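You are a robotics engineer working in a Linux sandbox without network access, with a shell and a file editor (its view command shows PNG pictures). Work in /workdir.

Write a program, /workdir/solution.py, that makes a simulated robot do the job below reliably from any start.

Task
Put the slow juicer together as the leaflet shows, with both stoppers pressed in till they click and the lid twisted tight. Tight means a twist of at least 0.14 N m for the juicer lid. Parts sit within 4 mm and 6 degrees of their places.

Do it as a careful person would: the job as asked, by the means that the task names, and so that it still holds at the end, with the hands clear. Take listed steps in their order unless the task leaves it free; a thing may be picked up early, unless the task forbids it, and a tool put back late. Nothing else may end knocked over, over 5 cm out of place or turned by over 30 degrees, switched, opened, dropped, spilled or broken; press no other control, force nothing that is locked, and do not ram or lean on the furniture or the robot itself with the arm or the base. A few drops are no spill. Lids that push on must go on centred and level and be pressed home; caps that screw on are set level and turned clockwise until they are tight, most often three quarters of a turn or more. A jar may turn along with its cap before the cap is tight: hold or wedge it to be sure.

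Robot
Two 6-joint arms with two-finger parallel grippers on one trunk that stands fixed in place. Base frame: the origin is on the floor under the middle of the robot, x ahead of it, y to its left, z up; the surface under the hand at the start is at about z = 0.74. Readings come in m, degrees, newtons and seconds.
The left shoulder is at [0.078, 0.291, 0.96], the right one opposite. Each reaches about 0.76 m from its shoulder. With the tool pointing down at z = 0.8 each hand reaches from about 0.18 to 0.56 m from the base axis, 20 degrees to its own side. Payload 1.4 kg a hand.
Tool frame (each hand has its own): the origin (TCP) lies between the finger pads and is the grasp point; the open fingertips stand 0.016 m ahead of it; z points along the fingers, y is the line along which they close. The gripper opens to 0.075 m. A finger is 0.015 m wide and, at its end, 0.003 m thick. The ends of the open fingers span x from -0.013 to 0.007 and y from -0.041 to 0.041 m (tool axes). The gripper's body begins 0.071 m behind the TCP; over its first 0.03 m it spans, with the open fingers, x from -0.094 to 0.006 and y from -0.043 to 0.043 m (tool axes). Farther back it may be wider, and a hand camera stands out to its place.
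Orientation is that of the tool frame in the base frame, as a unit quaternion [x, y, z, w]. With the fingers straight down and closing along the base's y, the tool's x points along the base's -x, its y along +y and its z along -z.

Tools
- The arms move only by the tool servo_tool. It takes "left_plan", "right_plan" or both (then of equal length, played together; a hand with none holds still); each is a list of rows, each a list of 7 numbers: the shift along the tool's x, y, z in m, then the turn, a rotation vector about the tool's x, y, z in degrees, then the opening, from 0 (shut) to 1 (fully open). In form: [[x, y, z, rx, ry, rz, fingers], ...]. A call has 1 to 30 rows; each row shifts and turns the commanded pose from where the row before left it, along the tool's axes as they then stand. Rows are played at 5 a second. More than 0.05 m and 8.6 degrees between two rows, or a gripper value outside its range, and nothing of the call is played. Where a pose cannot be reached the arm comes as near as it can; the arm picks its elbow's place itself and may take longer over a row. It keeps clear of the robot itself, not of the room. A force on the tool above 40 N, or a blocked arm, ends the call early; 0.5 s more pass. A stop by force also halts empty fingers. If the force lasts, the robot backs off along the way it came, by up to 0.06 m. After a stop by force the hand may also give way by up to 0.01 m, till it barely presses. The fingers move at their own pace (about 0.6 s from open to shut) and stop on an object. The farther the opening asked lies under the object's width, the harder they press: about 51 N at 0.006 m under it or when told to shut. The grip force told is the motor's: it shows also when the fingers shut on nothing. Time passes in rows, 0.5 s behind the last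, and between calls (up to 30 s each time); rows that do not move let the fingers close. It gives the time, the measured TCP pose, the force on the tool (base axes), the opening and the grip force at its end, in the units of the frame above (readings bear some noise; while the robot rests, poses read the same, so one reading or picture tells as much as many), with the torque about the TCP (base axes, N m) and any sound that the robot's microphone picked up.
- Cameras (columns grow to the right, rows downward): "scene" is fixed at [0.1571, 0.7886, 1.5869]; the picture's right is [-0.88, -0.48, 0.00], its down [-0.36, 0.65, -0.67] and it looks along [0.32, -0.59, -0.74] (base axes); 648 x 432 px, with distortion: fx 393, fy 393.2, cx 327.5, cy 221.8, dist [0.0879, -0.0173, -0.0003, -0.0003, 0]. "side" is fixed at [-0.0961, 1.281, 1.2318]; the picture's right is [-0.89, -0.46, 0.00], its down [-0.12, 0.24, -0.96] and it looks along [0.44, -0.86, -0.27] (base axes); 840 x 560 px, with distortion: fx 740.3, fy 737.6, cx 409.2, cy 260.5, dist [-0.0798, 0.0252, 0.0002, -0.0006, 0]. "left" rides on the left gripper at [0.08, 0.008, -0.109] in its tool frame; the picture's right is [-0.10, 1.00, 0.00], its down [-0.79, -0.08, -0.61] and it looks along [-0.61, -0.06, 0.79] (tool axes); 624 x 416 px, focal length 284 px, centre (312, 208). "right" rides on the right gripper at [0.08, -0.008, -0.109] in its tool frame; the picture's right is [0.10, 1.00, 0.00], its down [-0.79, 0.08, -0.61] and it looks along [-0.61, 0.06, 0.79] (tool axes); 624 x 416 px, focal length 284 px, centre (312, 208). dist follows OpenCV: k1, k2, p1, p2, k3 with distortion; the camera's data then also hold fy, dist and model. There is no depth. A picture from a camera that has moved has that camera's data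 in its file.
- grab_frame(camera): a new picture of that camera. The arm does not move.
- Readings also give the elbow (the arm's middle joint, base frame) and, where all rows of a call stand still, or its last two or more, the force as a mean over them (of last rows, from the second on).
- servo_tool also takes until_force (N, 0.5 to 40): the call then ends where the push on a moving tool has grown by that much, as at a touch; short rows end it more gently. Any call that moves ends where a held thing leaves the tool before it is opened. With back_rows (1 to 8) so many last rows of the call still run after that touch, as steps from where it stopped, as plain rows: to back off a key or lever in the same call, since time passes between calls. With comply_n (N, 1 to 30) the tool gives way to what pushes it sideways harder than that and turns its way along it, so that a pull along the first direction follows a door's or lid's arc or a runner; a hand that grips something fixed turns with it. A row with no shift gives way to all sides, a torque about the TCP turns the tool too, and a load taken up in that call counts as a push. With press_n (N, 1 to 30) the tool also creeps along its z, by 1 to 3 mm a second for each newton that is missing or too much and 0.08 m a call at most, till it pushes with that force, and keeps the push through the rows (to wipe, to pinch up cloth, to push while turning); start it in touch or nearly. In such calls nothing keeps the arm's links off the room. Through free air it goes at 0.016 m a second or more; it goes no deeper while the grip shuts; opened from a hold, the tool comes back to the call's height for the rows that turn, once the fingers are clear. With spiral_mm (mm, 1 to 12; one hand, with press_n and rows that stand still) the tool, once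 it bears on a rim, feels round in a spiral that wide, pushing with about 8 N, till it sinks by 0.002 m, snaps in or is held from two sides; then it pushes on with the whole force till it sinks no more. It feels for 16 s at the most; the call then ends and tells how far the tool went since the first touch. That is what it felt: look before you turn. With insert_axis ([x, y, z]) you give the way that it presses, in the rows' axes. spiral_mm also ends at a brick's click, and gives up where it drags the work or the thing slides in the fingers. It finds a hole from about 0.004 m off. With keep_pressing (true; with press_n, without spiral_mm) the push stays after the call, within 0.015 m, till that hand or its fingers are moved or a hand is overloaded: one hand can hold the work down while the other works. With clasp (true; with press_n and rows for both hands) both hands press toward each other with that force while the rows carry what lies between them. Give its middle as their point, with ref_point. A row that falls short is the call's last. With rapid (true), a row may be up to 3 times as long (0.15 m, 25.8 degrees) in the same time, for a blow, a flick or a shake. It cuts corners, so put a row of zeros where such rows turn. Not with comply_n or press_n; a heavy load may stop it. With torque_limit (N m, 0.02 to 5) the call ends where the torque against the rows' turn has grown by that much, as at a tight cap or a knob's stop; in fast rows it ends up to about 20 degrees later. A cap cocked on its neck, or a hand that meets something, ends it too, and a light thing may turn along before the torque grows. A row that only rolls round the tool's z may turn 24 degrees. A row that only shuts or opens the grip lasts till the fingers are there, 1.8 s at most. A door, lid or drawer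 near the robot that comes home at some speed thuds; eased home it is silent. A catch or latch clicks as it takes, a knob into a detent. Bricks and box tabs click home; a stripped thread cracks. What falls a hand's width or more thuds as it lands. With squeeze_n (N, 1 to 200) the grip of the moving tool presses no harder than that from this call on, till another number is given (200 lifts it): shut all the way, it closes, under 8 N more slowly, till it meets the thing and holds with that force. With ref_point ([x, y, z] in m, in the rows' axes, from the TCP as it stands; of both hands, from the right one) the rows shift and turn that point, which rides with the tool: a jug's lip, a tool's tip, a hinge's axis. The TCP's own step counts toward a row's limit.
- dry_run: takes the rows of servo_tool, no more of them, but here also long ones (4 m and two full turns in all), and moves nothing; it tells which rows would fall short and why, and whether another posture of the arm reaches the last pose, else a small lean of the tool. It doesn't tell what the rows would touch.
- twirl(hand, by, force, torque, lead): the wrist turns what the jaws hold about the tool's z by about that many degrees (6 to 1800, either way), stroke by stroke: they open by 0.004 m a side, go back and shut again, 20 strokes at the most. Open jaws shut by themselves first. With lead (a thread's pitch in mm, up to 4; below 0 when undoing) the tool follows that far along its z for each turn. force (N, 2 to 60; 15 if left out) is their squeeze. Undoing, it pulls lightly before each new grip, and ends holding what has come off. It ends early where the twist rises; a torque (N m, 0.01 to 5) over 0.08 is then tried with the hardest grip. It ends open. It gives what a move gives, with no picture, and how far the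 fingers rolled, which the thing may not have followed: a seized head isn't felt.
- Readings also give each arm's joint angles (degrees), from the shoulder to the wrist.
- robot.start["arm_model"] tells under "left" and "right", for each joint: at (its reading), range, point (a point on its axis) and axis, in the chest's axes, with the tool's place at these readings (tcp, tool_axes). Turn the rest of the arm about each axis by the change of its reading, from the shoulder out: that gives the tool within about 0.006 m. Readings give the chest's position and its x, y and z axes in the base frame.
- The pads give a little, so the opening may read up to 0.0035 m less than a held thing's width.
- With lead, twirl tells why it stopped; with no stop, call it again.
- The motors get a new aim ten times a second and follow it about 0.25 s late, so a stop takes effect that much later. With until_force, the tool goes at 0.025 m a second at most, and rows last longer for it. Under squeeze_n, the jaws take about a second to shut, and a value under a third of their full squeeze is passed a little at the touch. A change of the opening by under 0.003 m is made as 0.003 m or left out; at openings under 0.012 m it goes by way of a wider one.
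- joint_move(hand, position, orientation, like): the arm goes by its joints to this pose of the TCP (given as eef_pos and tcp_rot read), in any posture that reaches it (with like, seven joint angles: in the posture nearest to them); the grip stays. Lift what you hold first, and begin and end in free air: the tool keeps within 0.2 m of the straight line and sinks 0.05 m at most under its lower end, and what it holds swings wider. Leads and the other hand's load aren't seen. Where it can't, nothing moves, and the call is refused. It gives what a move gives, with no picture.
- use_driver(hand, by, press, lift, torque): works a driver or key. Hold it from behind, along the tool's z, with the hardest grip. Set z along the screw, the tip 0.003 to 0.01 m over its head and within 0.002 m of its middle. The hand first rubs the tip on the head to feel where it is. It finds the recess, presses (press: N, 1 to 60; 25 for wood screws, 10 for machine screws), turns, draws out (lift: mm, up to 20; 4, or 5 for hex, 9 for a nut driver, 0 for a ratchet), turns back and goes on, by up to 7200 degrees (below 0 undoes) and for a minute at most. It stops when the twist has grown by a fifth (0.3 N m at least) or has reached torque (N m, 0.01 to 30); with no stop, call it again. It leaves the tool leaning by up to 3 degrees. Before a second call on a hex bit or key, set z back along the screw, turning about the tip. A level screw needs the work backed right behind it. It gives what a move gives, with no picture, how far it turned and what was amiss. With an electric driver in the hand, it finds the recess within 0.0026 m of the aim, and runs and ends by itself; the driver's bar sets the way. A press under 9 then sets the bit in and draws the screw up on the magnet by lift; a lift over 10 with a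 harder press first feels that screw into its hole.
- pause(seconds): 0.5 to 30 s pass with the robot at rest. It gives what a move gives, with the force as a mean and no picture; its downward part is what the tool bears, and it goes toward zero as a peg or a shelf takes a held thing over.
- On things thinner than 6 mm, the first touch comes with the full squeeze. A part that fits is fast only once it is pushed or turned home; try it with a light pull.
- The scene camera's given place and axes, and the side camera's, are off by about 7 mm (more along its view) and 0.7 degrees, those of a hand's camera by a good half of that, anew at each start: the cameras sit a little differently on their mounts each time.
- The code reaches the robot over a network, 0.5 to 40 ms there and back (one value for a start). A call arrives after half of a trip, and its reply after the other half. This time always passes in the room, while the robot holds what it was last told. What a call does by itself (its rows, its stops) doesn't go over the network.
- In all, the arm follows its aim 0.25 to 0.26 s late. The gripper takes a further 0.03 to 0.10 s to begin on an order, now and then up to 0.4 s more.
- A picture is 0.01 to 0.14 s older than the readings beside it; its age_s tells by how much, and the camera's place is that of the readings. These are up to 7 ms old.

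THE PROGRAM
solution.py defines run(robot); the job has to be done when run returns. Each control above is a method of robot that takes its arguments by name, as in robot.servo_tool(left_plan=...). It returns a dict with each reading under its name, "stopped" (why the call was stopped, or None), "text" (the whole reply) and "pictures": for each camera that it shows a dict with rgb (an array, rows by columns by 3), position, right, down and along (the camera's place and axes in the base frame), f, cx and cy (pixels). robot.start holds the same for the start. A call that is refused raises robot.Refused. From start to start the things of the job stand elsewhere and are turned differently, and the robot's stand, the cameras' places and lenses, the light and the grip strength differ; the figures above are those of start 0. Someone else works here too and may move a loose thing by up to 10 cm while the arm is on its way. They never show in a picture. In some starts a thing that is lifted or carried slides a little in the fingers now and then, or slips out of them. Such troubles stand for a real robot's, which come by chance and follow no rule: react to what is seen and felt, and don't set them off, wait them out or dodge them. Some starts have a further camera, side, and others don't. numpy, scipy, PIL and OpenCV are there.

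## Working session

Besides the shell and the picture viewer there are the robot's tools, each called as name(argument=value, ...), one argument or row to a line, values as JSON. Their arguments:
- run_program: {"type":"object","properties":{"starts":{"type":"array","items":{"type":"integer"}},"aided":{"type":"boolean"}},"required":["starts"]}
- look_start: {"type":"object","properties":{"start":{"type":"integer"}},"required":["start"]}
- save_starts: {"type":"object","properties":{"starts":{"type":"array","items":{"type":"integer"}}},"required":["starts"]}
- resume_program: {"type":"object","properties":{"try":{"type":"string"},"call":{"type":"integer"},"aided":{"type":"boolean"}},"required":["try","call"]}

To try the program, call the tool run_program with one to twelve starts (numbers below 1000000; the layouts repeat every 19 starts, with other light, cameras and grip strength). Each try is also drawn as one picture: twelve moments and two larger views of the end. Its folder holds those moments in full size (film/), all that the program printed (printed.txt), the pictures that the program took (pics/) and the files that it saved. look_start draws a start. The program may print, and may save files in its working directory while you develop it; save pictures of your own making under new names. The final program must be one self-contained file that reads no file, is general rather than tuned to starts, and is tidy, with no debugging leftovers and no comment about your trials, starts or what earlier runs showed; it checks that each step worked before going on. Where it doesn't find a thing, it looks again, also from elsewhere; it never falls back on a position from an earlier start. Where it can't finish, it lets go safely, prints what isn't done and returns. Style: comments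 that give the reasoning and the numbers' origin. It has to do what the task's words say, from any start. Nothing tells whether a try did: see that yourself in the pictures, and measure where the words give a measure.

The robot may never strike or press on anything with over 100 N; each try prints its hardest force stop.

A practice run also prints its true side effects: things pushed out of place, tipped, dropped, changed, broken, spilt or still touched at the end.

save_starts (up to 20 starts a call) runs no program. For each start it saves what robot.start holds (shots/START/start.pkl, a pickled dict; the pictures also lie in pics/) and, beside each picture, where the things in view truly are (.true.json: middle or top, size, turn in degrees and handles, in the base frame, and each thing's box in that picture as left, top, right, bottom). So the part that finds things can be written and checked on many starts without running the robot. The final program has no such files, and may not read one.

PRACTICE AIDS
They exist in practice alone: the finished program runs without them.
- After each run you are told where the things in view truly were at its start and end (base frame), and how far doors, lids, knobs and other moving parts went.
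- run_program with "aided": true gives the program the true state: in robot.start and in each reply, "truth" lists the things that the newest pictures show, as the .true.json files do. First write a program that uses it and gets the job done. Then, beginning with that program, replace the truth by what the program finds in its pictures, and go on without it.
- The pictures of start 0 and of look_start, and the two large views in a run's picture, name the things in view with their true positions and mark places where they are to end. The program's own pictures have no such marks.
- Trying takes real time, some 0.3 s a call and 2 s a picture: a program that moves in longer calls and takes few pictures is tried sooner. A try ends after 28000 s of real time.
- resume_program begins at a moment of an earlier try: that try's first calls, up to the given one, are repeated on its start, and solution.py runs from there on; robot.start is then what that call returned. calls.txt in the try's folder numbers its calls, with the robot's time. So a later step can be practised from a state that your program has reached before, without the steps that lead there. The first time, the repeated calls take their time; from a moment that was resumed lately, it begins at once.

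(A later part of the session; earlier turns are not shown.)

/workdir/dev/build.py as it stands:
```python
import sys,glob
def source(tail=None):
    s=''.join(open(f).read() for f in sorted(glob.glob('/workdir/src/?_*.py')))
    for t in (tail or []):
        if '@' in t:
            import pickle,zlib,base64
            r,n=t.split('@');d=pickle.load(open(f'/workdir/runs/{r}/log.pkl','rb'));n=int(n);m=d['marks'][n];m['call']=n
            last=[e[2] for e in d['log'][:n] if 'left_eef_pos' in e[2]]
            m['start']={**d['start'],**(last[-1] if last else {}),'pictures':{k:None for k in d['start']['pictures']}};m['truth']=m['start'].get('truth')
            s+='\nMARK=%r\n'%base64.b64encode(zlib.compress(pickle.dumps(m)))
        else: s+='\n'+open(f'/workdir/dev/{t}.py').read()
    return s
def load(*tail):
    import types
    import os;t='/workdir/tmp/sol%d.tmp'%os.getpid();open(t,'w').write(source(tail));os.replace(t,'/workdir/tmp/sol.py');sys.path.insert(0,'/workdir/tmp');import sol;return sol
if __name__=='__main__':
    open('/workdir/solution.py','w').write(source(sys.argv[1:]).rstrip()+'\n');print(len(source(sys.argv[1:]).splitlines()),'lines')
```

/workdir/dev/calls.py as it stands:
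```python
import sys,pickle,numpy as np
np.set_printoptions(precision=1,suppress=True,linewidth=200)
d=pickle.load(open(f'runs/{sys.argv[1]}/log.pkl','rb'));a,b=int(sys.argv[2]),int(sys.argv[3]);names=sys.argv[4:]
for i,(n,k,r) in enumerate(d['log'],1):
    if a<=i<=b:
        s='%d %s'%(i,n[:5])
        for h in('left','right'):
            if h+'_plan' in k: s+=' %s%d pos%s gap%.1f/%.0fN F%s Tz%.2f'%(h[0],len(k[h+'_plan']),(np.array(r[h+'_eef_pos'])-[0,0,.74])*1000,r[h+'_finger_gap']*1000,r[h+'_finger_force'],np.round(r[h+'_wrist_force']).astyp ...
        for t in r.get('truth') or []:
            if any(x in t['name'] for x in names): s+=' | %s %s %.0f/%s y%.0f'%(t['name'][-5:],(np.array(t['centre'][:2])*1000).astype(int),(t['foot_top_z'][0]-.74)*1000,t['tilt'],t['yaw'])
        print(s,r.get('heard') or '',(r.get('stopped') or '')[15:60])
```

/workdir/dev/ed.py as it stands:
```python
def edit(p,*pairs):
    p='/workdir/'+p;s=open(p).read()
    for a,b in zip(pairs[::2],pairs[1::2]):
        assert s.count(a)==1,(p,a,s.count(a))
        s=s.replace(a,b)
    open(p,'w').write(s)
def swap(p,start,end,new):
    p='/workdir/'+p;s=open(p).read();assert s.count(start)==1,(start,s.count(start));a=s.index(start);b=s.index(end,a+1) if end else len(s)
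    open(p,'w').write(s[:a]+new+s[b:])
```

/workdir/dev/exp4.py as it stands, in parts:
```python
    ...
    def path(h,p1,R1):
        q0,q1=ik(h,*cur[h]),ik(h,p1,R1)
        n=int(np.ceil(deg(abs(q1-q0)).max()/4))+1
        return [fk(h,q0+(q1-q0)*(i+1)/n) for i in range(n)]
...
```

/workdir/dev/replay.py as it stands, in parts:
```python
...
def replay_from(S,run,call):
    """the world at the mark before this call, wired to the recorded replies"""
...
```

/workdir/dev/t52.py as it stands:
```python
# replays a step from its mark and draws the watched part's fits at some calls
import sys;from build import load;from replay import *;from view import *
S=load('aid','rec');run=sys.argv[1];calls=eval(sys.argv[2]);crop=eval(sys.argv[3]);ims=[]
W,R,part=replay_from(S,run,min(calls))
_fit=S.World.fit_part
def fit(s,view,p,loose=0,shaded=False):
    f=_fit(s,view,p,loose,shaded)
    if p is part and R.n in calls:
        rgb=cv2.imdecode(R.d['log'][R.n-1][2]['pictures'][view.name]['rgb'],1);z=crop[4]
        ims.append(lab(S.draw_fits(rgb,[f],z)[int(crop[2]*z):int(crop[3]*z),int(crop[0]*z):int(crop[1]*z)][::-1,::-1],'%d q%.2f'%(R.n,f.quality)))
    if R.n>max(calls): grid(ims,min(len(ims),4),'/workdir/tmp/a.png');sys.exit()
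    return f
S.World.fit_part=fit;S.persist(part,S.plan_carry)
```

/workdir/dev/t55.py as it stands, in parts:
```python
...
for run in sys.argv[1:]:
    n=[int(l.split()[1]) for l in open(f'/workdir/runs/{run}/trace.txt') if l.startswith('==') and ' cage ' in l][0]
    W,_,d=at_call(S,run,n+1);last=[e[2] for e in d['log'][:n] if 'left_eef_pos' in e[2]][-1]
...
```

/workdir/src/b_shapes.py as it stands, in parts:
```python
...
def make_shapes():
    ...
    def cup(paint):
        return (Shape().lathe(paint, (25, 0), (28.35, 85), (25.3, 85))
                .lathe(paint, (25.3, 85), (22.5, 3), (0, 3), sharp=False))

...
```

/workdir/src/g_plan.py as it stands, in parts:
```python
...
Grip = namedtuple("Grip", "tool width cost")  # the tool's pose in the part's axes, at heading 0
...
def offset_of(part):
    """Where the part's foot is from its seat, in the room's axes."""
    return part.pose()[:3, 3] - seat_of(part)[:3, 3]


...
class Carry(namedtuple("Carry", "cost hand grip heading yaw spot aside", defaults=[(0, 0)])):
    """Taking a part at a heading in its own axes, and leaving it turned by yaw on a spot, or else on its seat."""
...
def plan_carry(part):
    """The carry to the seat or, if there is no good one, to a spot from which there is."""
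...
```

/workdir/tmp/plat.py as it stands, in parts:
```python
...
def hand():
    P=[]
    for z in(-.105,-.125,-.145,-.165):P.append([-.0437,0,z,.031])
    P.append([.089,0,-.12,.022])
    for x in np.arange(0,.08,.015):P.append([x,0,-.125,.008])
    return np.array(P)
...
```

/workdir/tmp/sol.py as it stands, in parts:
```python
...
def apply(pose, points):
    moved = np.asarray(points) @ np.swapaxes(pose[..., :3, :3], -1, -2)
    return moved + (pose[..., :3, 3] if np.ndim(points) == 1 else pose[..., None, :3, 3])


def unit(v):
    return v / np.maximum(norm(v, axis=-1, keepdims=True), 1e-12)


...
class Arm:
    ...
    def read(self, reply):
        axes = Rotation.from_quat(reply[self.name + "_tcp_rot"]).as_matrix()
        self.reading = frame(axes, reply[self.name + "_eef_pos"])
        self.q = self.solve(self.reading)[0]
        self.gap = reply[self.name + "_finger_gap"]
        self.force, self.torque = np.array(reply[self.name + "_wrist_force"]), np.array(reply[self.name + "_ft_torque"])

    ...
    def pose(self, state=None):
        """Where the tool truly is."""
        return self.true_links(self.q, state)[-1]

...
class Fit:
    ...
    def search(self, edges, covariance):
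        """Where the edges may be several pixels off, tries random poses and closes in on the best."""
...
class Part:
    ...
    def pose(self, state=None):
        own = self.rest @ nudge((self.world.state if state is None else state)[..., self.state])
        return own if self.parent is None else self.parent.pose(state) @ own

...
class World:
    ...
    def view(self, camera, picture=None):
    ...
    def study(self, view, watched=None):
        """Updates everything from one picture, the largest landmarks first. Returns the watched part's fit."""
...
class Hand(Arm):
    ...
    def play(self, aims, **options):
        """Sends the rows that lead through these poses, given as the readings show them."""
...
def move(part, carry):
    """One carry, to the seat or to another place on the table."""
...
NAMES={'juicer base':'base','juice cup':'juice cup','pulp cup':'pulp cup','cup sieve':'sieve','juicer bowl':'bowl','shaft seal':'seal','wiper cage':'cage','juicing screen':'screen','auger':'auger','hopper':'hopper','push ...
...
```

run_program(
  starts=[114,116,118,119,121,142],
  aided=true,
)

```text
start 114: the program ran to its end; ended at 690 s after 525 calls; force stops 0; side effects: none; picture: runs/039_start114/film.png
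truly, at the start (base frame, m): juicer base middle [0.589, 0.145, 0.818], turned -80.0 degrees; juice cup middle [0.389, -0.37, 0.783], turned 37.0 degrees; pulp cup middle [0.348, 0.374, 0.783], turned 19.0 degrees; cup sieve middle [0.416, 0.01, 0.752], turned -77.0 degrees; juicer bowl middle [0.642, 0.453, 0.769], turned -129.0 degrees; shaft seal middle [0.369, -0.072, 0.744], turned -175.0 degrees; wiper cage middle [0.454, 0.376, 0.773], turned -88.0 degrees; juicing screen middle [0.441, 0.55, 0.779], turned 132.0 degrees; auger middle [0.385, 0.232, 0.784], turned -171.0 degrees; hopper middle [0.531, -0.33, 0.762], turned -109.0 degrees; pusher middle [0.494, -0.144, 0.788], turned 0.0 degrees; spout stopper middle [0.431, 0.075, 0.75], turned -13.0 degrees; spout stopper middle [0.328, 0.063, 0.75], turned -126.0 degrees; juicer lid middle [0.62, -0.164, 0.792], turned -167.0 degrees
truly, at the end (base frame, m): juicer base middle [0.589, 0.145, 0.818], turned -80.0 degrees; juice cup middle [0.606, 0.048, 0.795], turned 106.0 degrees; pulp cup middle [0.573, 0.24, 0.795], turned -51.0 degrees; cup sieve middle [0.605, 0.048, 0.836], turned -68.0 degrees; juicer bowl middle [0.589, 0.146, 0.894], turned -82.0 degrees; wiper cage middle [0.589, 0.146, 0.902], turned -82.0 degrees; juicing screen middle [0.589, 0.147, 0.908], turned 47.0 degrees; auger middle [0.589, 0.145, 0.922], turned 165.0 degrees; hopper middle [0.589, 0.146, 1.027], turned -28.0 degrees; pusher middle [0.59, 0.146, 1.019], turned 30.0 degrees; spout stopper middle [0.577, 0.225, 0.896], turned -35.0 degrees; juicer lid middle [0.589, 0.146, 0.967], turned 41.0 degrees
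pulcup juicup sie bow sea cag scr aug pulsto juisto lid hop? hop pus
OFF stopper[-1.2 -2.7  0. ] t0 y0 | calls 525 real 1088 cpu 117

start 116: the program ran to its end; ended at 658 s after 537 calls; force stops 0; side effects: none; picture: runs/039_start116/film.png
truly, at the start (base frame, m): juicer base middle [0.427, -0.013, 0.818], turned 178.0 degrees; juice cup middle [0.338, -0.319, 0.783], turned -7.0 degrees; pulp cup middle [0.233, 0.068, 0.783], turned -161.0 degrees; cup sieve middle [0.394, -0.155, 0.752], turned 126.0 degrees; juicer bowl middle [0.57, 0.186, 0.769], turned 164.0 degrees; shaft seal middle [0.232, -0.115, 0.744], turned 64.0 degrees; wiper cage middle [0.371, 0.178, 0.773], turned -109.0 degrees; juicing screen middle [0.257, 0.319, 0.779], turned 79.0 degrees; auger middle [0.222, -0.224, 0.784], turned -154.0 degrees; hopper middle [0.415, -0.494, 0.762], turned 29.0 degrees; pusher middle [0.529, -0.512, 0.788], turned 108.0 degrees; spout stopper middle [0.289, -0.456, 0.75], turned 8.0 degrees; spout stopper middle [0.24, -0.374, 0.75], turned 159.0 degrees; juicer lid middle [0.456, -0.285, 0.792], turned -169.0 degrees; juicer leaflet middle [0.71, -0.307, 0.873], turned -91.0 degrees
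truly, at the end (base frame, m): juicer base middle [0.427, -0.013, 0.818], turned 178.0 degrees; juice cup middle [0.33, -0.008, 0.795], turned 11.0 degrees; pulp cup middle [0.526, -0.017, 0.795], turned 170.0 degrees; cup sieve middle [0.329, -0.009, 0.836], turned 133.0 degrees; juicer bowl middle [0.426, -0.012, 0.894], turned 177.0 degrees; wiper cage middle [0.427, -0.012, 0.902], turned 178.0 degrees; juicing screen middle [0.426, -0.012, 0.908], turned -11.0 degrees; auger middle [0.427, -0.012, 0.922], turned -122.0 degrees; hopper middle [0.426, -0.012, 1.027], turned 95.0 degrees; pusher middle [0.427, -0.012, 1.019], turned 166.0 degrees; spout stopper middle [0.347, -0.008, 0.896], turned 75.0 degrees; spout stopper middle [0.506, -0.017, 0.896], turned -103.0 degrees; juicer lid middle [0.426, -0.012, 0.967], turned 49.0 degrees
pulcup (cag+) juicup sie bow sea? sea cag scr aug x pulsto juisto lid hop pus
all seated | calls 537 real 1066 cpu 116

start 118: the program ran to its end; ended at 649 s after 506 calls; force stops 0; side effects: none; picture: runs/039_start118/film.png
truly, at the start (base frame, m): juicer base middle [0.497, 0.002, 0.818], turned -98.0 degrees; juice cup middle [0.268, -0.164, 0.783], turned -89.0 degrees; pulp cup middle [0.318, 0.107, 0.783], turned 165.0 degrees; cup sieve middle [0.341, -0.293, 0.752], turned -97.0 degrees; juicer bowl middle [0.554, 0.313, 0.769], turned -12.0 degrees; shaft seal middle [0.315, -0.086, 0.744], turned 168.0 degrees; wiper cage middle [0.353, 0.253, 0.773], turned -81.0 degrees; juicing screen middle [0.342, 0.417, 0.779], turned 113.0 degrees; auger middle [0.495, -0.375, 0.784], turned -95.0 degrees; hopper middle [0.27, -0.387, 0.762], turned -87.0 degrees; pusher middle [0.289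, -0.016, 0.788], turned 177.0 degrees; spout stopper middle [0.371, -0.071, 0.75], turned 48.0 degrees; spout stopper middle [0.367, -0.119, 0.75], turned -19.0 degrees; juicer lid middle [0.512, -0.252, 0.792], turned 100.0 degrees
truly, at the end (base frame, m): juicer base middle [0.497, 0.002, 0.818], turned -98.0 degrees; juice cup middle [0.484, -0.094, 0.795], turned -67.0 degrees; cup sieve middle [0.484, -0.094, 0.836], turned -45.0 degrees; juicer bowl middle [0.497, 0.001, 0.894], turned -99.0 degrees; wiper cage middle [0.497, 0.002, 0.902], turned -99.0 degrees; juicing screen middle [0.498, 0.001, 0.908], turned 62.0 degrees; auger middle [0.497, 0.002, 0.921], turned -93.0 degrees; hopper middle [0.497, 0.002, 1.027], turned 15.0 degrees; pusher middle [0.496, 0.002, 1.019], turned -160.0 degrees; spout stopper middle [0.485, -0.078, 0.896], turned 11.0 degrees; juicer lid middle [0.497, 0.001, 0.967], turned -49.0 degrees
pulcup (cag+) juicup sie bow sea cag scr aug pulsto juisto lid hop pus
all seated | calls 506 real 1053 cpu 110

start 119: the program ran to its end; ended at 887 s after 689 calls; force stops 0; side effects: none; picture: runs/039_start119/film.png
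truly, at the start (base frame, m): juicer base middle [0.49, 0.11, 0.818], turned 1.0 degrees; juice cup middle [0.311, -0.396, 0.783], turned 150.0 degrees; pulp cup middle [0.204, 0.214, 0.783], turned -94.0 degrees; cup sieve middle [0.27, 0.073, 0.752], turned -157.0 degrees; juicer bowl middle [0.554, 0.325, 0.769], turned 171.0 degrees; shaft seal middle [0.2, -0.026, 0.744], turned 122.0 degrees; wiper cage middle [0.304, 0.252, 0.773], turned -89.0 degrees; juicing screen middle [0.243, 0.396, 0.779], turned -152.0 degrees; auger middle [0.274, -0.27, 0.784], turned 81.0 degrees; hopper middle [0.512, -0.36, 0.762], turned -1.0 degrees; pusher middle [0.53, -0.256, 0.788], turned 153.0 degrees; spout stopper middle [0.314, 0.161, 0.75], turned -65.0 degrees; spout stopper middle [0.401, 0.002, 0.75], turned 139.0 degrees; juicer lid middle [0.453, -0.114, 0.792], turned -4.0 degrees
truly, at the end (base frame, m): juicer base middle [0.49, 0.11, 0.818], turned 1.0 degrees; juice cup middle [0.587, 0.11, 0.795], turned 166.0 degrees; pulp cup middle [0.391, 0.109, 0.795], turned 131.0 degrees; cup sieve middle [0.587, 0.11, 0.836], turned -120.0 degrees; juicer bowl middle [0.489, 0.11, 0.894], turned -1.0 degrees; wiper cage middle [0.489, 0.11, 0.902], turned 179.0 degrees; juicing screen middle [0.49, 0.11, 0.908], turned 118.0 degrees; auger middle [0.49, 0.11, 0.921], turned 113.0 degrees; hopper middle [0.49, 0.11, 1.027], turned 47.0 degrees; pusher middle [0.49, 0.11, 1.019], turned -144.0 degrees; spout stopper middle [0.569, 0.109, 0.896], turned -26.0 degrees; spout stopper middle [0.409, 0.111, 0.896], turned 167.0 degrees; juicer lid middle [0.489, 0.11, 0.967], turned -155.0 degrees
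pulcup x x x x juicup? juicup sie bow? bow sea? [292 a part has slipped out of the fingers] <sought 307 seal at[361.> sea cag scr aug pulsto juisto lid hop pus? pus
all seated | calls 689 real 1316 cpu 150

start 121: the program ran to its end; ended at 652 s after 507 calls; force stops 0; side effects: none; picture: runs/039_start121/film.png
truly, at the start (base frame, m): juicer base middle [0.555, 0.076, 0.818], turned -99.0 degrees; juice cup middle [0.385, -0.375, 0.783], turned -148.0 degrees; pulp cup middle [0.379, 0.2, 0.783], turned 104.0 degrees; cup sieve middle [0.389, 0.096, 0.752], turned 16.0 degrees; juicer bowl middle [0.597, 0.425, 0.769], turned -113.0 degrees; shaft seal middle [0.431, 0.009, 0.744], turned 71.0 degrees; wiper cage middle [0.363, 0.328, 0.773], turned -107.0 degrees; juicing screen middle [0.372, 0.502, 0.779], turned -151.0 degrees; auger middle [0.409, -0.091, 0.784], turned 83.0 degrees; hopper middle [0.592, -0.372, 0.762], turned -36.0 degrees; pusher middle [0.445, -0.255, 0.788], turned -8.0 degrees; spout stopper middle [0.316, 0.024, 0.75], turned -146.0 degrees; spout stopper middle [0.301, 0.12, 0.75], turned -37.0 degrees; juicer lid middle [0.599, -0.185, 0.792], turned -78.0 degrees
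truly, at the end (base frame, m): juicer base middle [0.555, 0.076, 0.818], turned -99.0 degrees; juice cup middle [0.541, -0.02, 0.795], turned -86.0 degrees; pulp cup middle [0.57, 0.172, 0.795], turned 55.0 degrees; cup sieve middle [0.541, -0.018, 0.836], turned 17.0 degrees; juicer bowl middle [0.556, 0.077, 0.894], turned -99.0 degrees; wiper cage middle [0.556, 0.077, 0.902], turned -99.0 degrees; juicing screen middle [0.555, 0.077, 0.908], turned 119.0 degrees; auger middle [0.556, 0.076, 0.922], turned 90.0 degrees; hopper middle [0.556, 0.076, 1.027], turned 8.0 degrees; pusher middle [0.556, 0.077, 1.019], turned 33.0 degrees; spout stopper middle [0.543, -0.002, 0.896], turned -145.0 degrees; spout stopper middle [0.569, 0.156, 0.896], turned -47.0 degrees; juicer lid middle [0.556, 0.077, 0.967], turned 112.0 degrees
pulcup juicup sie bow sea cag scr aug pulsto juisto x lid hop pus
OFF sieve[-3.6  0.9 -0. ] t0 y0 | calls 507 real 1086 cpu 107

start 142: the program ran to its end; ended at 771 s after 606 calls; force stops 0; side effects: none; picture: runs/039_start142/film.png
truly, at the start (base frame, m): juicer base middle [0.57, -0.01, 0.818], turned -90.0 degrees; juice cup middle [0.56, -0.396, 0.783], turned -105.0 degrees; pulp cup middle [0.751, 0.002, 0.783], turned 51.0 degrees; cup sieve middle [0.416, 0.004, 0.752], turned 71.0 degrees; juicer bowl middle [0.739, 0.33, 0.769], turned 42.0 degrees; shaft seal middle [0.402, -0.34, 0.744], turned -1.0 degrees; wiper cage middle [0.429, 0.241, 0.773], turned -107.0 degrees; juicing screen middle [0.451, 0.371, 0.779], turned -80.0 degrees; auger middle [0.418, -0.12, 0.784], turned 9.0 degrees; hopper middle [0.414, -0.235, 0.762], turned -35.0 degrees; pusher middle [0.369, -0.404, 0.788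], turned 49.0 degrees; spout stopper middle [0.454, -0.407, 0.75], turned 59.0 degrees; spout stopper middle [0.539, -0.256, 0.75], turned -150.0 degrees; juicer lid middle [0.656, -0.27, 0.792], turned -6.0 degrees
truly, at the end (base frame, m): juicer base middle [0.553, -0.019, 0.818], turned -98.0 degrees; juice cup middle [0.539, -0.115, 0.795], turned -43.0 degrees; pulp cup middle [0.565, 0.078, 0.795], turned 54.0 degrees; cup sieve middle [0.54, -0.115, 0.836], turned 73.0 degrees; juicer bowl middle [0.553, -0.018, 0.894], turned -99.0 degrees; wiper cage middle [0.553, -0.018, 0.902], turned -99.0 degrees; juicing screen middle [0.553, -0.018, 0.908], turned -122.0 degrees; auger middle [0.552, -0.019, 0.921], turned -30.0 degrees; hopper middle [0.553, -0.017, 1.027], turned -27.0 degrees; pusher middle [0.553, -0.017, 1.019], turned 141.0 degrees; spout stopper middle [0.54, -0.097, 0.896], turned 140.0 degrees; spout stopper middle [0.566, 0.061, 0.896], turned -139.0 degrees; juicer lid middle [0.553, -0.018, 0.967], turned -154.0 degrees
<pulled 68 [546.4 -20.9]> pulcup juicup sie bow? bow sea cag scr aug pulsto? (hop+) pulsto juisto lid hop pus
all seated | calls 606 real 1180 cpu 120
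```

View /workdir/runs/039_start121/film.png

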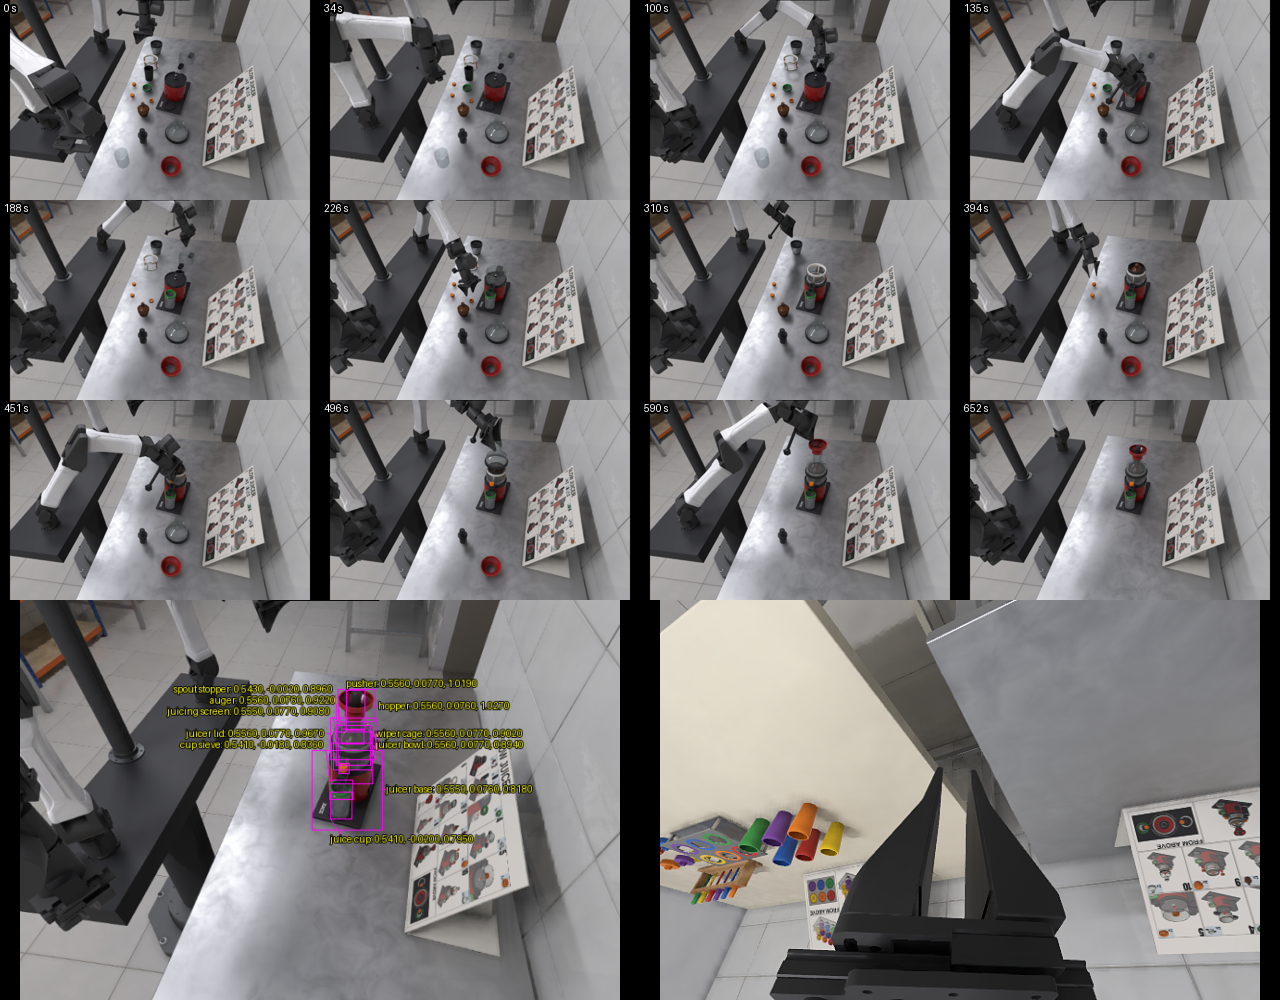

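```bash
cd /workdir && cat > dev/t56.py <<'E'
# true offsets of cups and sieve from their seats (base axes and hand axes) over the last calls of their steps
import sys,pickle,glob,numpy as np
from scipy.spatial.transform import Rotation as R
np.set_printoptions(precision=1,suppress=True,linewidth=200)
names={'pulp cup':('pulp cup',-98.6),'juice cup':('juice cup',98.6),'sieve':('cup sieve',98.6)}
acc={}
for run in sorted(glob.glob('runs/'+sys.argv[1])):
    d=pickle.load(open(run+'/log.pkl','rb'));tr=[l.split() for l in open(run+'/trace.txt')];line=run[9:]
    for n,(tn,x) in names.items():
        i=[k for k,w in enumerate(tr) if w[0]=='moved' and ' '.join(w[2:-1])==n and w[-1]=='True'][0]
        held=[int(w[1]) for w in tr[:i] if w[0]=='held'][-2:];hand='left' if 'left' in [w for w in tr[:i] if w[0]=='=='][-1] else 'right'
        q=[e[2] for e in d['log'][:held[1]] if hand+'_tcp_rot' in e[2]][-1][hand+'_tcp_rot'];yv=R.from_quat(q).as_matrix()[:2,1];yv/=np.linalg.norm(yv);H=np.array([[yv[1],-yv[0]],yv])
        line+=' |'
        for k,c in enumerate((held[0]+1,held[1],int(tr[i][1]))):
            T={t['name']:t for t in d['log'][c-1][2]['truth']};b=T.get('juicer base')
            if not b or tn not in T: continue
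            a=np.radians(b['yaw']);B=np.array([[np.cos(a),np.sin(a)],[-np.sin(a),np.cos(a)]]);e=(np.array(T[tn]['centre'][:2])-b['centre'][:2])*1000-B[0]*x
            acc.setdefault((n,k),[]).append(np.r_[B@e*np.sign(x),H@e])
            if k==2: line+=' B%s H%s'%(B@e*np.sign(x),H@e)
    print(line)
for k,v in acc.items(): print(k,np.mean(v,0),np.std(v,0))
E
python3 dev/t56.py "03[79]_*"
```

```text
start115 | B[-1.3  0.2] H[1.3 0.2] | B[ 1.6 -1. ] H[1.8 0.2] | B[ 1.4 -3. ] H[ 1.8 -2.8]
start117 | B[-1.6  1.3] H[ 2.  -0.4] | B[-1.6  1.3] H[ 0.7 -1.9] | B[-0.6  1.3] H[-0.4 -1.4]
start120 | B[-1.4 -0.8] H[ 1.6 -0. ] | B[-1.3  0.2] H[1.3 0.5] | B[-2.3  0.3] H[2.  1.3]
start123 | B[-1.6 -0. ] H[ 0.5 -1.5] | B[-0.6 -0. ] H[0.5 0.3] | B[-1.6  1. ] H[1.9 0.2]
start124 | B[-0.5 -0.1] H[0.4 0.2] | B[ 0.5 -1.2] H[ 1.1 -0.7] | B[-0.5 -1.1] H[-0.2 -1.2]
start127 | B[-0.7 -1.1] H[1.2 0.5] | B[-0.9 -0.1] H[0.7 0.5] | B[ 0.3 -1. ] H[-0.7  0.7]
start114 | B[-2.3 -0.7] H[ 2.3 -0.5] | B[-0.1 -0.1] H[0.  0.2] | B[-0.3 -1.1] H[-0.7  0.9]
start116 | B[ 0.5 -0.5] H[ 0.1 -0.7] | B[-1.5 -1.6] H[1.9 1. ] | B[-0.5 -0.6] H[0.7 0.2]
start118 | B[-1.6 -0.5] H[ 1.6 -0.3] | B[-1.7  0.5] H[ 1.8 -0.3] | B[-1.7  0.5] H[1.8 0.4]
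start119 | B[ 0.4 -0.7] H[-0.3 -0.8] | B[-1.6 -1.7] H[-0.5 -2.3] | B[-1.6 -1.7] H[-0.9 -2.2]
start121 | B[-1.4  0.2] H[ 1.1 -0.9] | B[-1.6  1.2] H[ 2.  -0.2] | B[-3.6  0.9] H[3.5 1.1]
start142 | B[-0.9  1.6] H[-1.2 -1.4] | B[-1.6 -0.5] H[1.1 1.2] | B[-1.7  0.5] H[1.6 0.7]
('pulp cup', 0) [-0.2 -0.2  0.3 -0.5] [1.  1.  0.8 1.1]
('pulp cup', 1) [-0.9 -0.3  1.  -0.3] [1.  0.8 0.9 0.7]
('pulp cup', 2) [-1.  -0.1  0.9 -0.5] [0.8 0.8 1.  0.6]
('juice cup', 0) [-1.2 -0.1  0.7 -0.2] [1.2 1.4 1.5 1.5]
('juice cup', 1) [-1.3  0.   1.3 -0.3] [1.3 1.1 1.4 1. ]
('juice cup', 2) [-0.9 -0.2  1.  -0.1] [1.  0.9 0.8 1. ]
('sieve', 0) [-0.6 -0.7  0.3 -0.2] [0.6 1.3 0.7 1.5]
('sieve', 1) [-0.9 -0.5  0.5 -0.1] [1.1 1.2 1.2 1.4]
('sieve', 2) [-1.1 -0.3  0.9 -0.2] [1.3 1.2 1.4 1.3]
```

```bash
cd /workdir && cat > dev/t57.py <<'E'
# estimated offset and its error in hand axes (forward, side) at the last looks of each step
import sys,pickle,glob,re,numpy as np
from scipy.spatial.transform import Rotation as R
np.set_printoptions(precision=1,suppress=True,linewidth=200,sign=' ',floatmode='fixed')
acc={}
def vec(l,k):
    m=re.search(k+r'\[([^\]]*)\]',l);return m and np.array(m.group(1).split(),float)
for run in sorted(glob.glob('runs/'+sys.argv[1])):
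    d=pickle.load(open(run+'/log.pkl','rb'));L=open(run+'/trace.txt').read().splitlines();tr=[l.split() for l in L]
    for i,w in enumerate(tr):
        if w[0]=='moved' and w[-1]=='True':
            n=' '.join(w[2:-1]);j=max(k for k in range(i) if tr[k][0]=='==');hand='left' if 'left' in tr[j] else 'right'
            held=[k for k in range(j,i) if tr[k][0]=='held'][2:4];seen=[k for k in range(j,i) if tr[k][0]=='seen']
            for s,k in enumerate(held+seen):
                q=[e[2] for e in d['log'][:int(tr[k][1])] if hand+'_tcp_rot' in e[2]][-1][hand+'_tcp_rot'];yv=R.from_quat(q).as_matrix()[:2,1];yv/=np.linalg.norm(yv);H=np.array([[yv[1],-yv[0]],yv])
                o,e=vec(L[k],'off'),vec(L[k],'err')
                if o is not None and e is not None: acc.setdefault(n,{}).setdefault(s,[]).append(np.r_[H@o[:2],H@e[:2]])
for n,v in acc.items(): print('%-13s'%n,' | '.join('%s±%s'%(np.mean(x,0),np.std(x,0)[[0,2]]) for x in v.values()))
E
python3 dev/t57.py "03[79]_*"; grep -n "" runs/039_start119/trace.txt | sed -n '12,40p' | cut -c1-140
```

```text
pulp cup      [-0.5  0.1 -0.6  0.8]±[ 0.9  0.6] | [ 0.4 -0.1 -0.6  0.4]±[ 0.6  0.6] | [ 0.2 -0.1 -0.8  0.6]±[ 0.7  0.7]
juice cup     [-0.5  0.1 -1.0 -0.2]±[ 0.8  1.3] | [ 0.6 -0.3 -0.9 -0.2]±[ 0.6  1.6] | [-0.5 -0.3 -1.7 -0.4]±[ 0.8  1.3]
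sieve         [-0.0  0.1 -0.8 -0.3]±[ 0.7  0.8] | [-0.0  0.0 -0.9 -0.4]±[ 0.5  0.7] | [-0.1 -0.1 -1.5 -0.5]±[ 0.8  0.9]
bowl          [-1.6 -0.4  0.2  0.4]±[ 0.6  0.8] | [ 0.6 -0.2  0.3  0.2]±[ 0.5  0.6] | [ 0.4  0.1  0.2  0.3]±[ 0.6  0.9]
seal          [ 0.4  0.2  0.8  0.0]±[ 0.8  1.1] | [ 0.3 -0.0  1.0 -0.2]±[ 0.4  1.1] | [-0.5 -0.0 -0.0 -0.2]±[ 0.2  0.7]
cage          [-0.9  0.2  0.1  0.2]±[ 0.6  0.6] | [ 0.3 -0.2 -0.0  0.1]±[ 0.7  0.6] | [ 0.3 -0.1 -0.2  0.2]±[ 0.7  0.5]
screen        [-1.2 -0.0 -0.0  0.1]±[ 0.6  0.5] | [-0.1 -0.5  0.4  0.1]±[ 0.6  0.6] | [-0.6 -0.4 -0.4  0.3]±[ 0.7  0.6]
auger         [-2.3  0.2 -0.2  0.1]±[ 0.5  0.6] | [-0.3  0.0  0.2 -0.0]±[ 0.3  0.5] | [-0.2 -0.1 -0.1  0.1]±[ 0.1  0.4]
pulp stopper  [ 0.1 -0.2  1.3  0.4]±[ 0.5  0.5] | [ 0.6  0.0  1.3  0.1]±[ 0.4  0.9]
juice stopper [-0.1  0.1  1.1 -0.1]±[ 0.7  1.1] | [ 0.7 -0.2  1.4  0.1]±[ 0.6  0.9]
lid           [-1.5 -0.2  0.5 -0.4]±[ 0.7  0.6] | [ 1.0 -0.2  1.0 -0.5]±[ 1.3  0.6]
hopper        [-0.8 -0.0 -0.4 -0.2]±[ 0.8  0.4] | [-0.1  0.2 -0.5 -0.1]±[ 0.4  0.6] | [-0.5 -0.2 -0.6 -0.7]±[ 0.5  0.4]
pusher        [-0.5  0.4  0.6 -0.1]±[ 0.7  0.8] | [ 1.3 -0.0  0.6 -0.1]±[ 0.8  0.7] | [ 1.1 -0.1  0.7 -0.1]±[ 0.8  0.9]
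12:== 66 juice cup right tilt50 cost6.8 
13:    look 69 q0.51 n59 j4 L1  at[ 303. -398.    0.] err[-1 -1 -1] foot0 tilt0 gap21.3
14:    look 73 q0.46 n68 j5 L1  at[ 303. -398.    0.] err[-1 -1 -1] foot0 tilt0 gap21.3
15:    look 76 q0.59 n75 j5 L1  at[ 302. -398.    0.] err[-1 -1 -1] foot0 tilt0 gap21.3
16:    held 80 q0.52 n70 j3 L1  at[ 301. -397.   41.] err[1 0 1] foot38 tilt2 gap3.9
17:    held 83 q0.59 n67 j13 L1  off[ 0.5 -1.6 14.8] lean5 err[2 6 1] foot23 tilt3 gap2.5
18:    held 88 q0.62 n69 j3 L1  off[-1.5 -1.3  9. ] lean1 err[2 5 2] foot16 tilt3 gap2.5
19:    held 93 q0.65 n68 j15 L1  off[3.3 2.4 3.5] lean0 err[4 6 1] foot11 tilt3 gap2.5
20:  descend 93 False aside [0. 0.] F [-4. -1.  0.]
21:    held 96 q0.67 n68 j3 L1  off[-1.6  0.6  9.1] lean2 err[3 6 2] foot17 tilt3 gap2.5
22:    held 101 q0.63 n68 j6 L1  off[1.6 1.2 3. ] lean1 err[4 4 1] foot12 tilt5 gap2.5
23:  descend 101 False aside [0. 0.] F [-5. -2.  0.]
24:    held 104 q0.67 n68 j1 L1  off[ 1.9  0.1 10.5] lean0 err[3 6 2] foot18 tilt3 gap2.5
25:    held 109 q0.69 n69 j4 L1  off[2.  4.1 2.6] lean2 err[2 7 0] foot11 tilt4 gap2.5
26:  descend 109 False aside [1.8 0. ] F [-3. -1.  1.]
27:    held 112 q0.69 n67 j3 L1  off[-0.6  2.4  8. ] lean0 err[3 7 2] foot16 tilt3 gap2.5
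28:    held 116 q0.69 n68 j2 L1  off[0.3 3.2 2.6] lean1 err[2 6 1] foot11 tilt4 gap2.2
29:  descend 116 False aside [-1.5  1.1] F [ 1. -0.  1.]
30:    held 119 q0.70 n68 j24 L1  off[-0.2 -1.3  9.2] lean0 err[2 5 1] foot17 tilt3 gap2.2
31:    held 125 q0.69 n69 j7 L1  off[0.8 3.9 1.8] lean2 err[3 8 0] foot12 tilt4 gap2.2
32:  descend 125 True aside [ 0.6 -1.7] F [-2. -1.  3.]
33:    seen 129 q0.42 n42 j2 L1  off[1.  3.4 0.1] lean0 err[ 1  4 -1] foot12 tilt0
34:  moved 129 juice cup False
35:== 129 juice cup left tilt27 cost6.4 
36:    look 132 q0.69 n44 j6 L1  off[-0.7  1.3  0.7] lean0 err[0 2 0] foot12 tilt0 gap12.6
37:    look 136 q0.68 n42 j6 L1  off[-0.9  0.9  0.6] lean0 err[ 0  1 -1] foot12 tilt0 gap12.6
38:    look 139 q0.71 n42 j2 L1  off[-1.   0.6  0.6] lean0 err[ 0  1 -1] foot12 tilt0 gap12.6
39:    held 144 q0.49 n54 j3 L1  off[-0.9  2.1 38.4] lean2 err[ 2  1 -1] foot50 tilt1 gap4.2
40:    held 146 q0.57 n45 j7 L1  off[-1.4  1.8 18.2] lean0 err[ 2  0 -1] foot29 tilt2 gap4.2
```

```bash
cd /workdir && awk '/^== [0-9]+ juice cup/{p=1} /^== [0-9]+ bowl/{p=0} p' runs/039_start121/trace.txt | grep -v look | cut -c1-130; python3 dev/calls.py 039_start119 77 88 "juice cup" | grep servo; cd dev; OMP_NUM_THREADS=1 timeout 300 python3 t52.py 039_start119 "[80,83,88,93]" "(130,500,60,416,1.2)"
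```

```text
== 66 juice cup right tilt35 cost1.3 
    held 80 q0.50 n75 j3 L1  at[ 383. -377.   42.] err[-2 -3  1] foot39 tilt0 gap56.0
    held 82 q0.56 n77 j13 L1  off[ 1.1  0.8 14.5] lean1 err[-1 -2  1] foot24 tilt1 gap56.0
    held 87 q0.62 n76 j3 L1  off[-1.6  0.4 11.5] lean0 err[-2 -2  0] foot22 tilt1 gap56.0
    held 91 q0.64 n73 j1 L1  off[0.3 0.1 1. ] lean0 err[-2 -2  0] foot12 tilt1 gap56.0
  descend 91 True aside [0. 0.] F [-2. -1.  4.]
    seen 95 q0.75 n68 j2 L1  off[-0.4 -1.2  0.2] lean0 err[-2 -3 -1] foot12 tilt0
  moved 95 juice cup True
== 95 sieve right tilt30 cost1.1 
    held 109 q0.50 n202 j0 L1  at[389.  94.  37.] err[-1  0 -1] foot38 tilt0 gap57.0
    held 111 q0.48 n203 j1 L1  off[ 2.  -1.3 30.9] lean0 err[ 0 -1 -2] foot114 tilt0 gap57.0
    held 116 q0.46 n203 j0 L1  off[-1.  -0.7  9.3] lean0 err[ 0 -1 -1] foot92 tilt1 gap57.0
    held 122 q0.44 n202 j0 L1  off[-0.2  1.2 -0.1] lean0 err[ 0 -2 -2] foot83 tilt0 gap57.0
  descend 122 True aside [0. 0.] F [4. 2. 2.]
    seen 126 q0.59 n199 j0 L1  off[0.3 1.  0.1] lean0 err[-1 -2 -1] foot83 tilt0
  moved 126 sieve True
77 servo r3 pos[ 307.8 -430.7   95.9] gap21.3/0N F[-1  0  0] Tz0.04 | e cup [ 311 -396] 0/0 y150  
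78 servo r1 pos[ 307.8 -431.1   95.9] gap3.9/17N F[1 0 0] Tz0.01 | e cup [ 309 -396] 0/2 y155  
79 servo r4 pos[ 307.4 -430.7  134.7] gap3.9/17N F[ 0 -1 -2] Tz0.03 | e cup [ 308 -396] 38/2 y155  
81 servo r16 pos[ 514.8 -281.3  231.6] gap3.9/17N F[-2  0 -1] Tz0.05 | e cup [ 506 -256] 132/2 y165  
82 servo r16 pos[593.6  90.9 132.4] gap2.5/19N F[-2 -3  1] Tz0.03 | e cup [587 107] 23/3 y172  
86 servo r3 pos[593.1  83.4 127.3] gap2.5/19N F[3 3 0] Tz0.00 | e cup [585 105] 17/3 y172  
87 servo r3 pos[592.7  84.  125.1] gap2.5/20N F[-4 -3  1] Tz0.01 | e cup [585 105] 16/3 y172  
```

View /workdir/tmp/a.png

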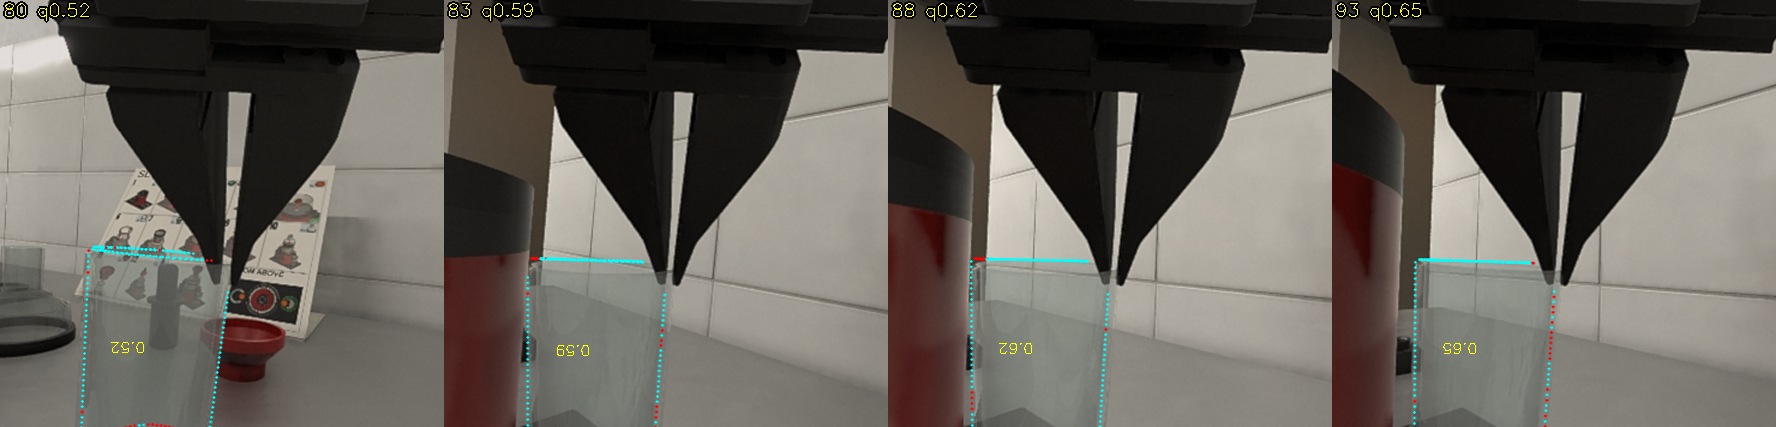

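```bash
cd /workdir && cat >> dev/replay.py <<'E'
class Loose(Replay):
    """like Replay, but the number of plain moves between two pictures or finger orders may differ"""
    def __getattr__(s,name):
        kind=lambda n,k:'pic' if n!='servo_tool' else 'fingers' if len(k.get('left_plan') or k['right_plan'])==1 else 'move'
        def call(**k):
            log=s.d['log'];want=kind(name,k)
            while kind(*log[s.n][:2])!=want and (want=='pic' or want=='fingers' and kind(*log[s.n][:2])=='move'): s.n+=1
            if kind(*log[s.n][:2])==want: s.n+=1
            last=next(e[2] for e in log[s.n-1::-1] if 'left_eef_pos' in e[2])
            for a in s.W.arms: a.read(last)
            if want!='pic': return last
            r=log[s.n-1][2];assert k['camera'] in r['pictures']
            return dict(r,pictures={c:dict(p,rgb=cv2.imdecode(p['rgb'],1)) for c,p in r['pictures'].items()})
        return call
E
cat > dev/t58.py <<'E'
# replays steps with edited shapes; prints mean errors in hand axes.  t58.py "parts" "[(old,new),..]" runs
import sys,os,types;from build import source;from replay import *
src=source(['aid','rec']);S0=types.ModuleType('s0');exec(src,vars(S0))
for a,b in eval(sys.argv[2]): assert a in src,a;src=src.replace(a,b)
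S=types.ModuleType('s');exec(src,vars(S));np.set_printoptions(precision=1,suppress=True,sign=' ',floatmode='fixed',linewidth=200)
TN={v:k for k,v in S.NAMES.items()}
for name in sys.argv[1].split(','):
    acc={}
    for run in [os.path.basename(r) for r in sorted(glob.glob('/workdir/runs/'+sys.argv[3]))]:
        L=open(f'/workdir/runs/{run}/trace.txt').read().splitlines();ix=[i for i,l in enumerate(L) if l.startswith('==') and ' %s '%name in l and 'aside' not in l and 'draw' not in l]
        end=next(i for i in range(ix[0],len(L)) if L[i].startswith('  moved'))
        if len(ix)>1 or any('spotted' in l or 'False' in l for l in L[ix[0]:end]): continue
        n=int(L[ix[0]].split()[1]);cf=f'/workdir/tmp/plan_{run}_{n}.pkl'
        if not os.path.exists(cf):
            W,R,p=replay_from(S0,run,n+1);c=S0.plan_carry(p);pickle.dump((c.hand.name,tuple(c.grip),c.heading,c.yaw),open(cf,'wb'))
        hn,g,he,ya=pickle.load(open(cf,'rb'));W,R,p=replay_from(S,run,n+1);R.__class__=Loose;R.W=W;h=next(a for a in W.arms if a.name==hn);out=[]
        S.Hand.route=lambda s,goal:[goal];S.Hand.travel=lambda s,goal:[s.play([s.reading]*2) for _ in range(4)]
        def look(s,watched=None):
            f=s.world.study(s.world.view(s.name),watched);T=R.d['log'][R.n-1][2]['truth'];tb=[x for x in T if x['name']=='juicer base']
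            t=sorted([x for x in T if x['name']==TN.get(name,'spout stopper')],key=lambda x:S.norm(x['centre']-p.pose()[:3,3]))
            if t and tb and S.norm(S.offset_of(p)[:2])<.02:
                e=S.apply(p.pose(),[0,0,p.shape.height/2])-S.apply(W.base.pose(),[0,0,.078])-(np.array(t[0]['centre'])-tb[0]['centre'])
                fw=S.unit(np.cross(h.pose()[:3,1],[0,0,1]));out.append([e@fw*1000,e@h.pose()[:3,1]*1000,e[2]*1000,f.quality*10])
            return f
        S.Hand.look=look;S.inspect=lambda h,p:h.look(p)
        try: S.move(p,S.Carry(1,h,S.Grip(*g),he,ya,None))
        except (AssertionError,S.Trouble) as e: print(run,'div',repr(e)[:50]);continue
        for k,o in enumerate(out[1:4]): acc.setdefault(k,[]).append(o)
    print('%-13s'%name,len(acc[0]),' | '.join('%s±%s'%(np.mean(x,0),np.std(x,0)[:2]) for x in acc.values()),flush=True)
E
cd dev; export OMP_NUM_THREADS=1; (timeout 570 python3 t58.py "pulp cup,juice cup" "[]" "03[79]_*" > ../tmp/o1.txt 2>&1 &  timeout 570 python3 t58.py "sieve,pulp stopper" "[]" "03[79]_*" > ../tmp/o2.txt 2>&1; wait); cat ../tmp/o1.txt ../tmp/o2.txt
```

```text
pulp cup      10 [-0.6  0.8 -0.2  5.6]±[ 0.5  0.4] | [-0.6  0.6 -0.7  5.7]±[ 0.6  0.4] | [-0.8  0.7 -0.5  6.6]±[ 0.7  0.5]
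juice cup     7 [-1.0 -0.4  0.5  6.0]±[ 1.1  0.7] | [-0.5 -0.3 -0.1  6.2]±[ 1.3  0.8] | [-1.5 -0.7 -0.4  6.3]±[ 1.1  1.2]
sieve         10 [-1.0 -0.2 -0.6  4.8]±[ 0.8  0.5] | [-1.2 -0.4 -0.8  4.6]±[ 0.6  0.4] | [-1.7 -0.5 -0.4  6.0]±[ 0.7  0.5]
pulp stopper  9 [ 1.3  0.3 -1.0  4.6]±[ 0.5  0.4] | [ 1.1  0.1 -1.2  4.8]±[ 0.6  0.5]
```

```bash
cd /workdir/dev; export OMP_NUM_THREADS=1; V='[("x=98.6 * side","x=98.0 * side"),("(-134, 134)","(-133.5, 133.5)"),("(11.7, 6.3), (11.7, 18.3), (10.6, 20)","(11.55, 6.3), (11.55, 18.3), (10.5, 19.9)")]'; V2='[("(25, 0), (28.35, 85), (25.3, 85)","(25.1, 0), (28.5, 85), (25.45, 85)"),("(20.6, 13.8), (28.8, 13.8), (28.8, 25), (25.2, 25)","(20.7, 13.8), (29, 13.8), (29, 25.1), (25.4, 25.1)")]'; (timeout 570 python3 t58.py "pulp cup,juice cup,sieve,pulp stopper" "$V" "03[79]_*" > ../tmp/o1.txt 2>&1 &  timeout 570 python3 t58.py "pulp cup,juice cup,sieve" "$V2" "03[79]_*" > ../tmp/o2.txt 2>&1; wait); cat ../tmp/o1.txt ../tmp/o2.txt
```

```text
pulp cup      10 [-0.5  0.8 -0.4  5.6]±[ 0.5  0.4] | [-0.4  0.6 -0.9  5.7]±[ 0.7  0.4] | [-0.6  0.6 -0.7  6.6]±[ 0.7  0.5]
037_start115 div NoWay('there is no place to put the juice cup down
juice cup     6 [-1.3 -0.3  0.7  5.9]±[ 0.9  0.6] | [-0.8 -0.1 -0.0  6.2]±[ 1.1  0.6] | [-1.6 -0.4 -0.4  6.5]±[ 1.0  0.9]
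sieve         10 [-1.0 -0.2 -0.6  4.8]±[ 0.7  0.5] | [-1.1 -0.4 -0.8  4.6]±[ 0.5  0.4] | [-1.7 -0.5 -0.4  6.0]±[ 0.6  0.5]
pulp stopper  9 [ 0.9  0.4 -0.8  4.7]±[ 0.5  0.4] | [ 0.7  0.2 -0.9  4.8]±[ 0.6  0.5]
pulp cup      10 [-0.3  0.8 -0.3  5.6]±[ 0.5  0.3] | [-0.2  0.5 -0.8  5.7]±[ 0.5  0.4] | [-0.3  0.7 -0.8  6.6]±[ 0.6  0.5]
juice cup     7 [-0.6 -0.4  0.4  6.1]±[ 1.2  0.8] | [-0.2 -0.3 -0.2  6.3]±[ 1.3  0.8] | [-0.8 -0.7 -0.6  6.3]±[ 1.1  1.2]
sieve         10 [-0.3 -0.2 -0.9  4.6]±[ 0.8  0.5] | [-0.5 -0.4 -1.1  4.4]±[ 0.6  0.4] | [-0.9 -0.5 -1.0  5.9]±[ 0.7  0.5]
```

```bash
cd /workdir/dev; export OMP_NUM_THREADS=1; V='[("(11.7, 6.3), (11.7, 18.3), (10.6, 20)","(11.45, 6.3), (11.45, 18.3), (10.4, 20)"),("(25, 0), (28.35, 85), (25.3, 85)","(25.15, 0), (28.55, 85), (25.3, 85)"),("(20.6, 13.8), (28.8, 13.8), (28.8, 25), (25.2, 25)","(20.6, 13.8), (29, 13.8), (29, 25), (25.2, 25)")]'; (timeout 570 python3 t58.py "pulp cup,juice cup" "$V" "03[79]_*" > ../tmp/o1.txt 2>&1 &  timeout 570 python3 t58.py "sieve,pulp stopper" "$V" "03[79]_*" > ../tmp/o2.txt 2>&1; wait); cat ../tmp/o1.txt ../tmp/o2.txt
```

```text
037_start123 div Trouble("the right hand doesn't get to the pulp cu
pulp cup      9 [-0.1  0.8 -0.3  5.2]±[ 0.5  0.3] | [-0.0  0.5 -0.8  5.4]±[ 0.5  0.4] | [-0.2  0.7 -0.9  6.5]±[ 0.6  0.5]
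juice cup     7 [-0.5 -0.4  0.4  6.1]±[ 1.2  0.7] | [-0.1 -0.3 -0.2  6.3]±[ 1.3  0.8] | [-1.1 -0.6 -0.6  6.4]±[ 1.0  1.0]
sieve         10 [-0.5 -0.2 -0.8  4.8]±[ 0.7  0.5] | [-0.7 -0.4 -1.0  4.6]±[ 0.6  0.4] | [-1.1 -0.5 -0.9  6.0]±[ 0.7  0.5]
pulp stopper  9 [ 0.8  0.4 -0.8  4.7]±[ 0.5  0.4] | [ 0.6  0.1 -0.9  4.7]±[ 0.6  0.5]
```

```bash
cd /workdir && python3 - <<'E'
import sys;sys.path.insert(0,'dev')
from ed import *
edit('src/b_shapes.py',"(11.7, 6.3), (11.7, 18.3), (10.6, 20)","(11.5, 6.3), (11.5, 18.3), (10.45, 20)","(25, 0), (28.35, 85), (25.3, 85)","(25.1, 0), (28.5, 85), (25.45, 85)","(paint, (25.3, 85), (22.5, 3)","(paint, (25.45, 85), (22.5, 3)","(28.8, 13.8), (28.8, 25)","(29, 13.8), (29, 25)")
E
python3 dev/build.py aid rec trace
```

```text
2333 lines
```

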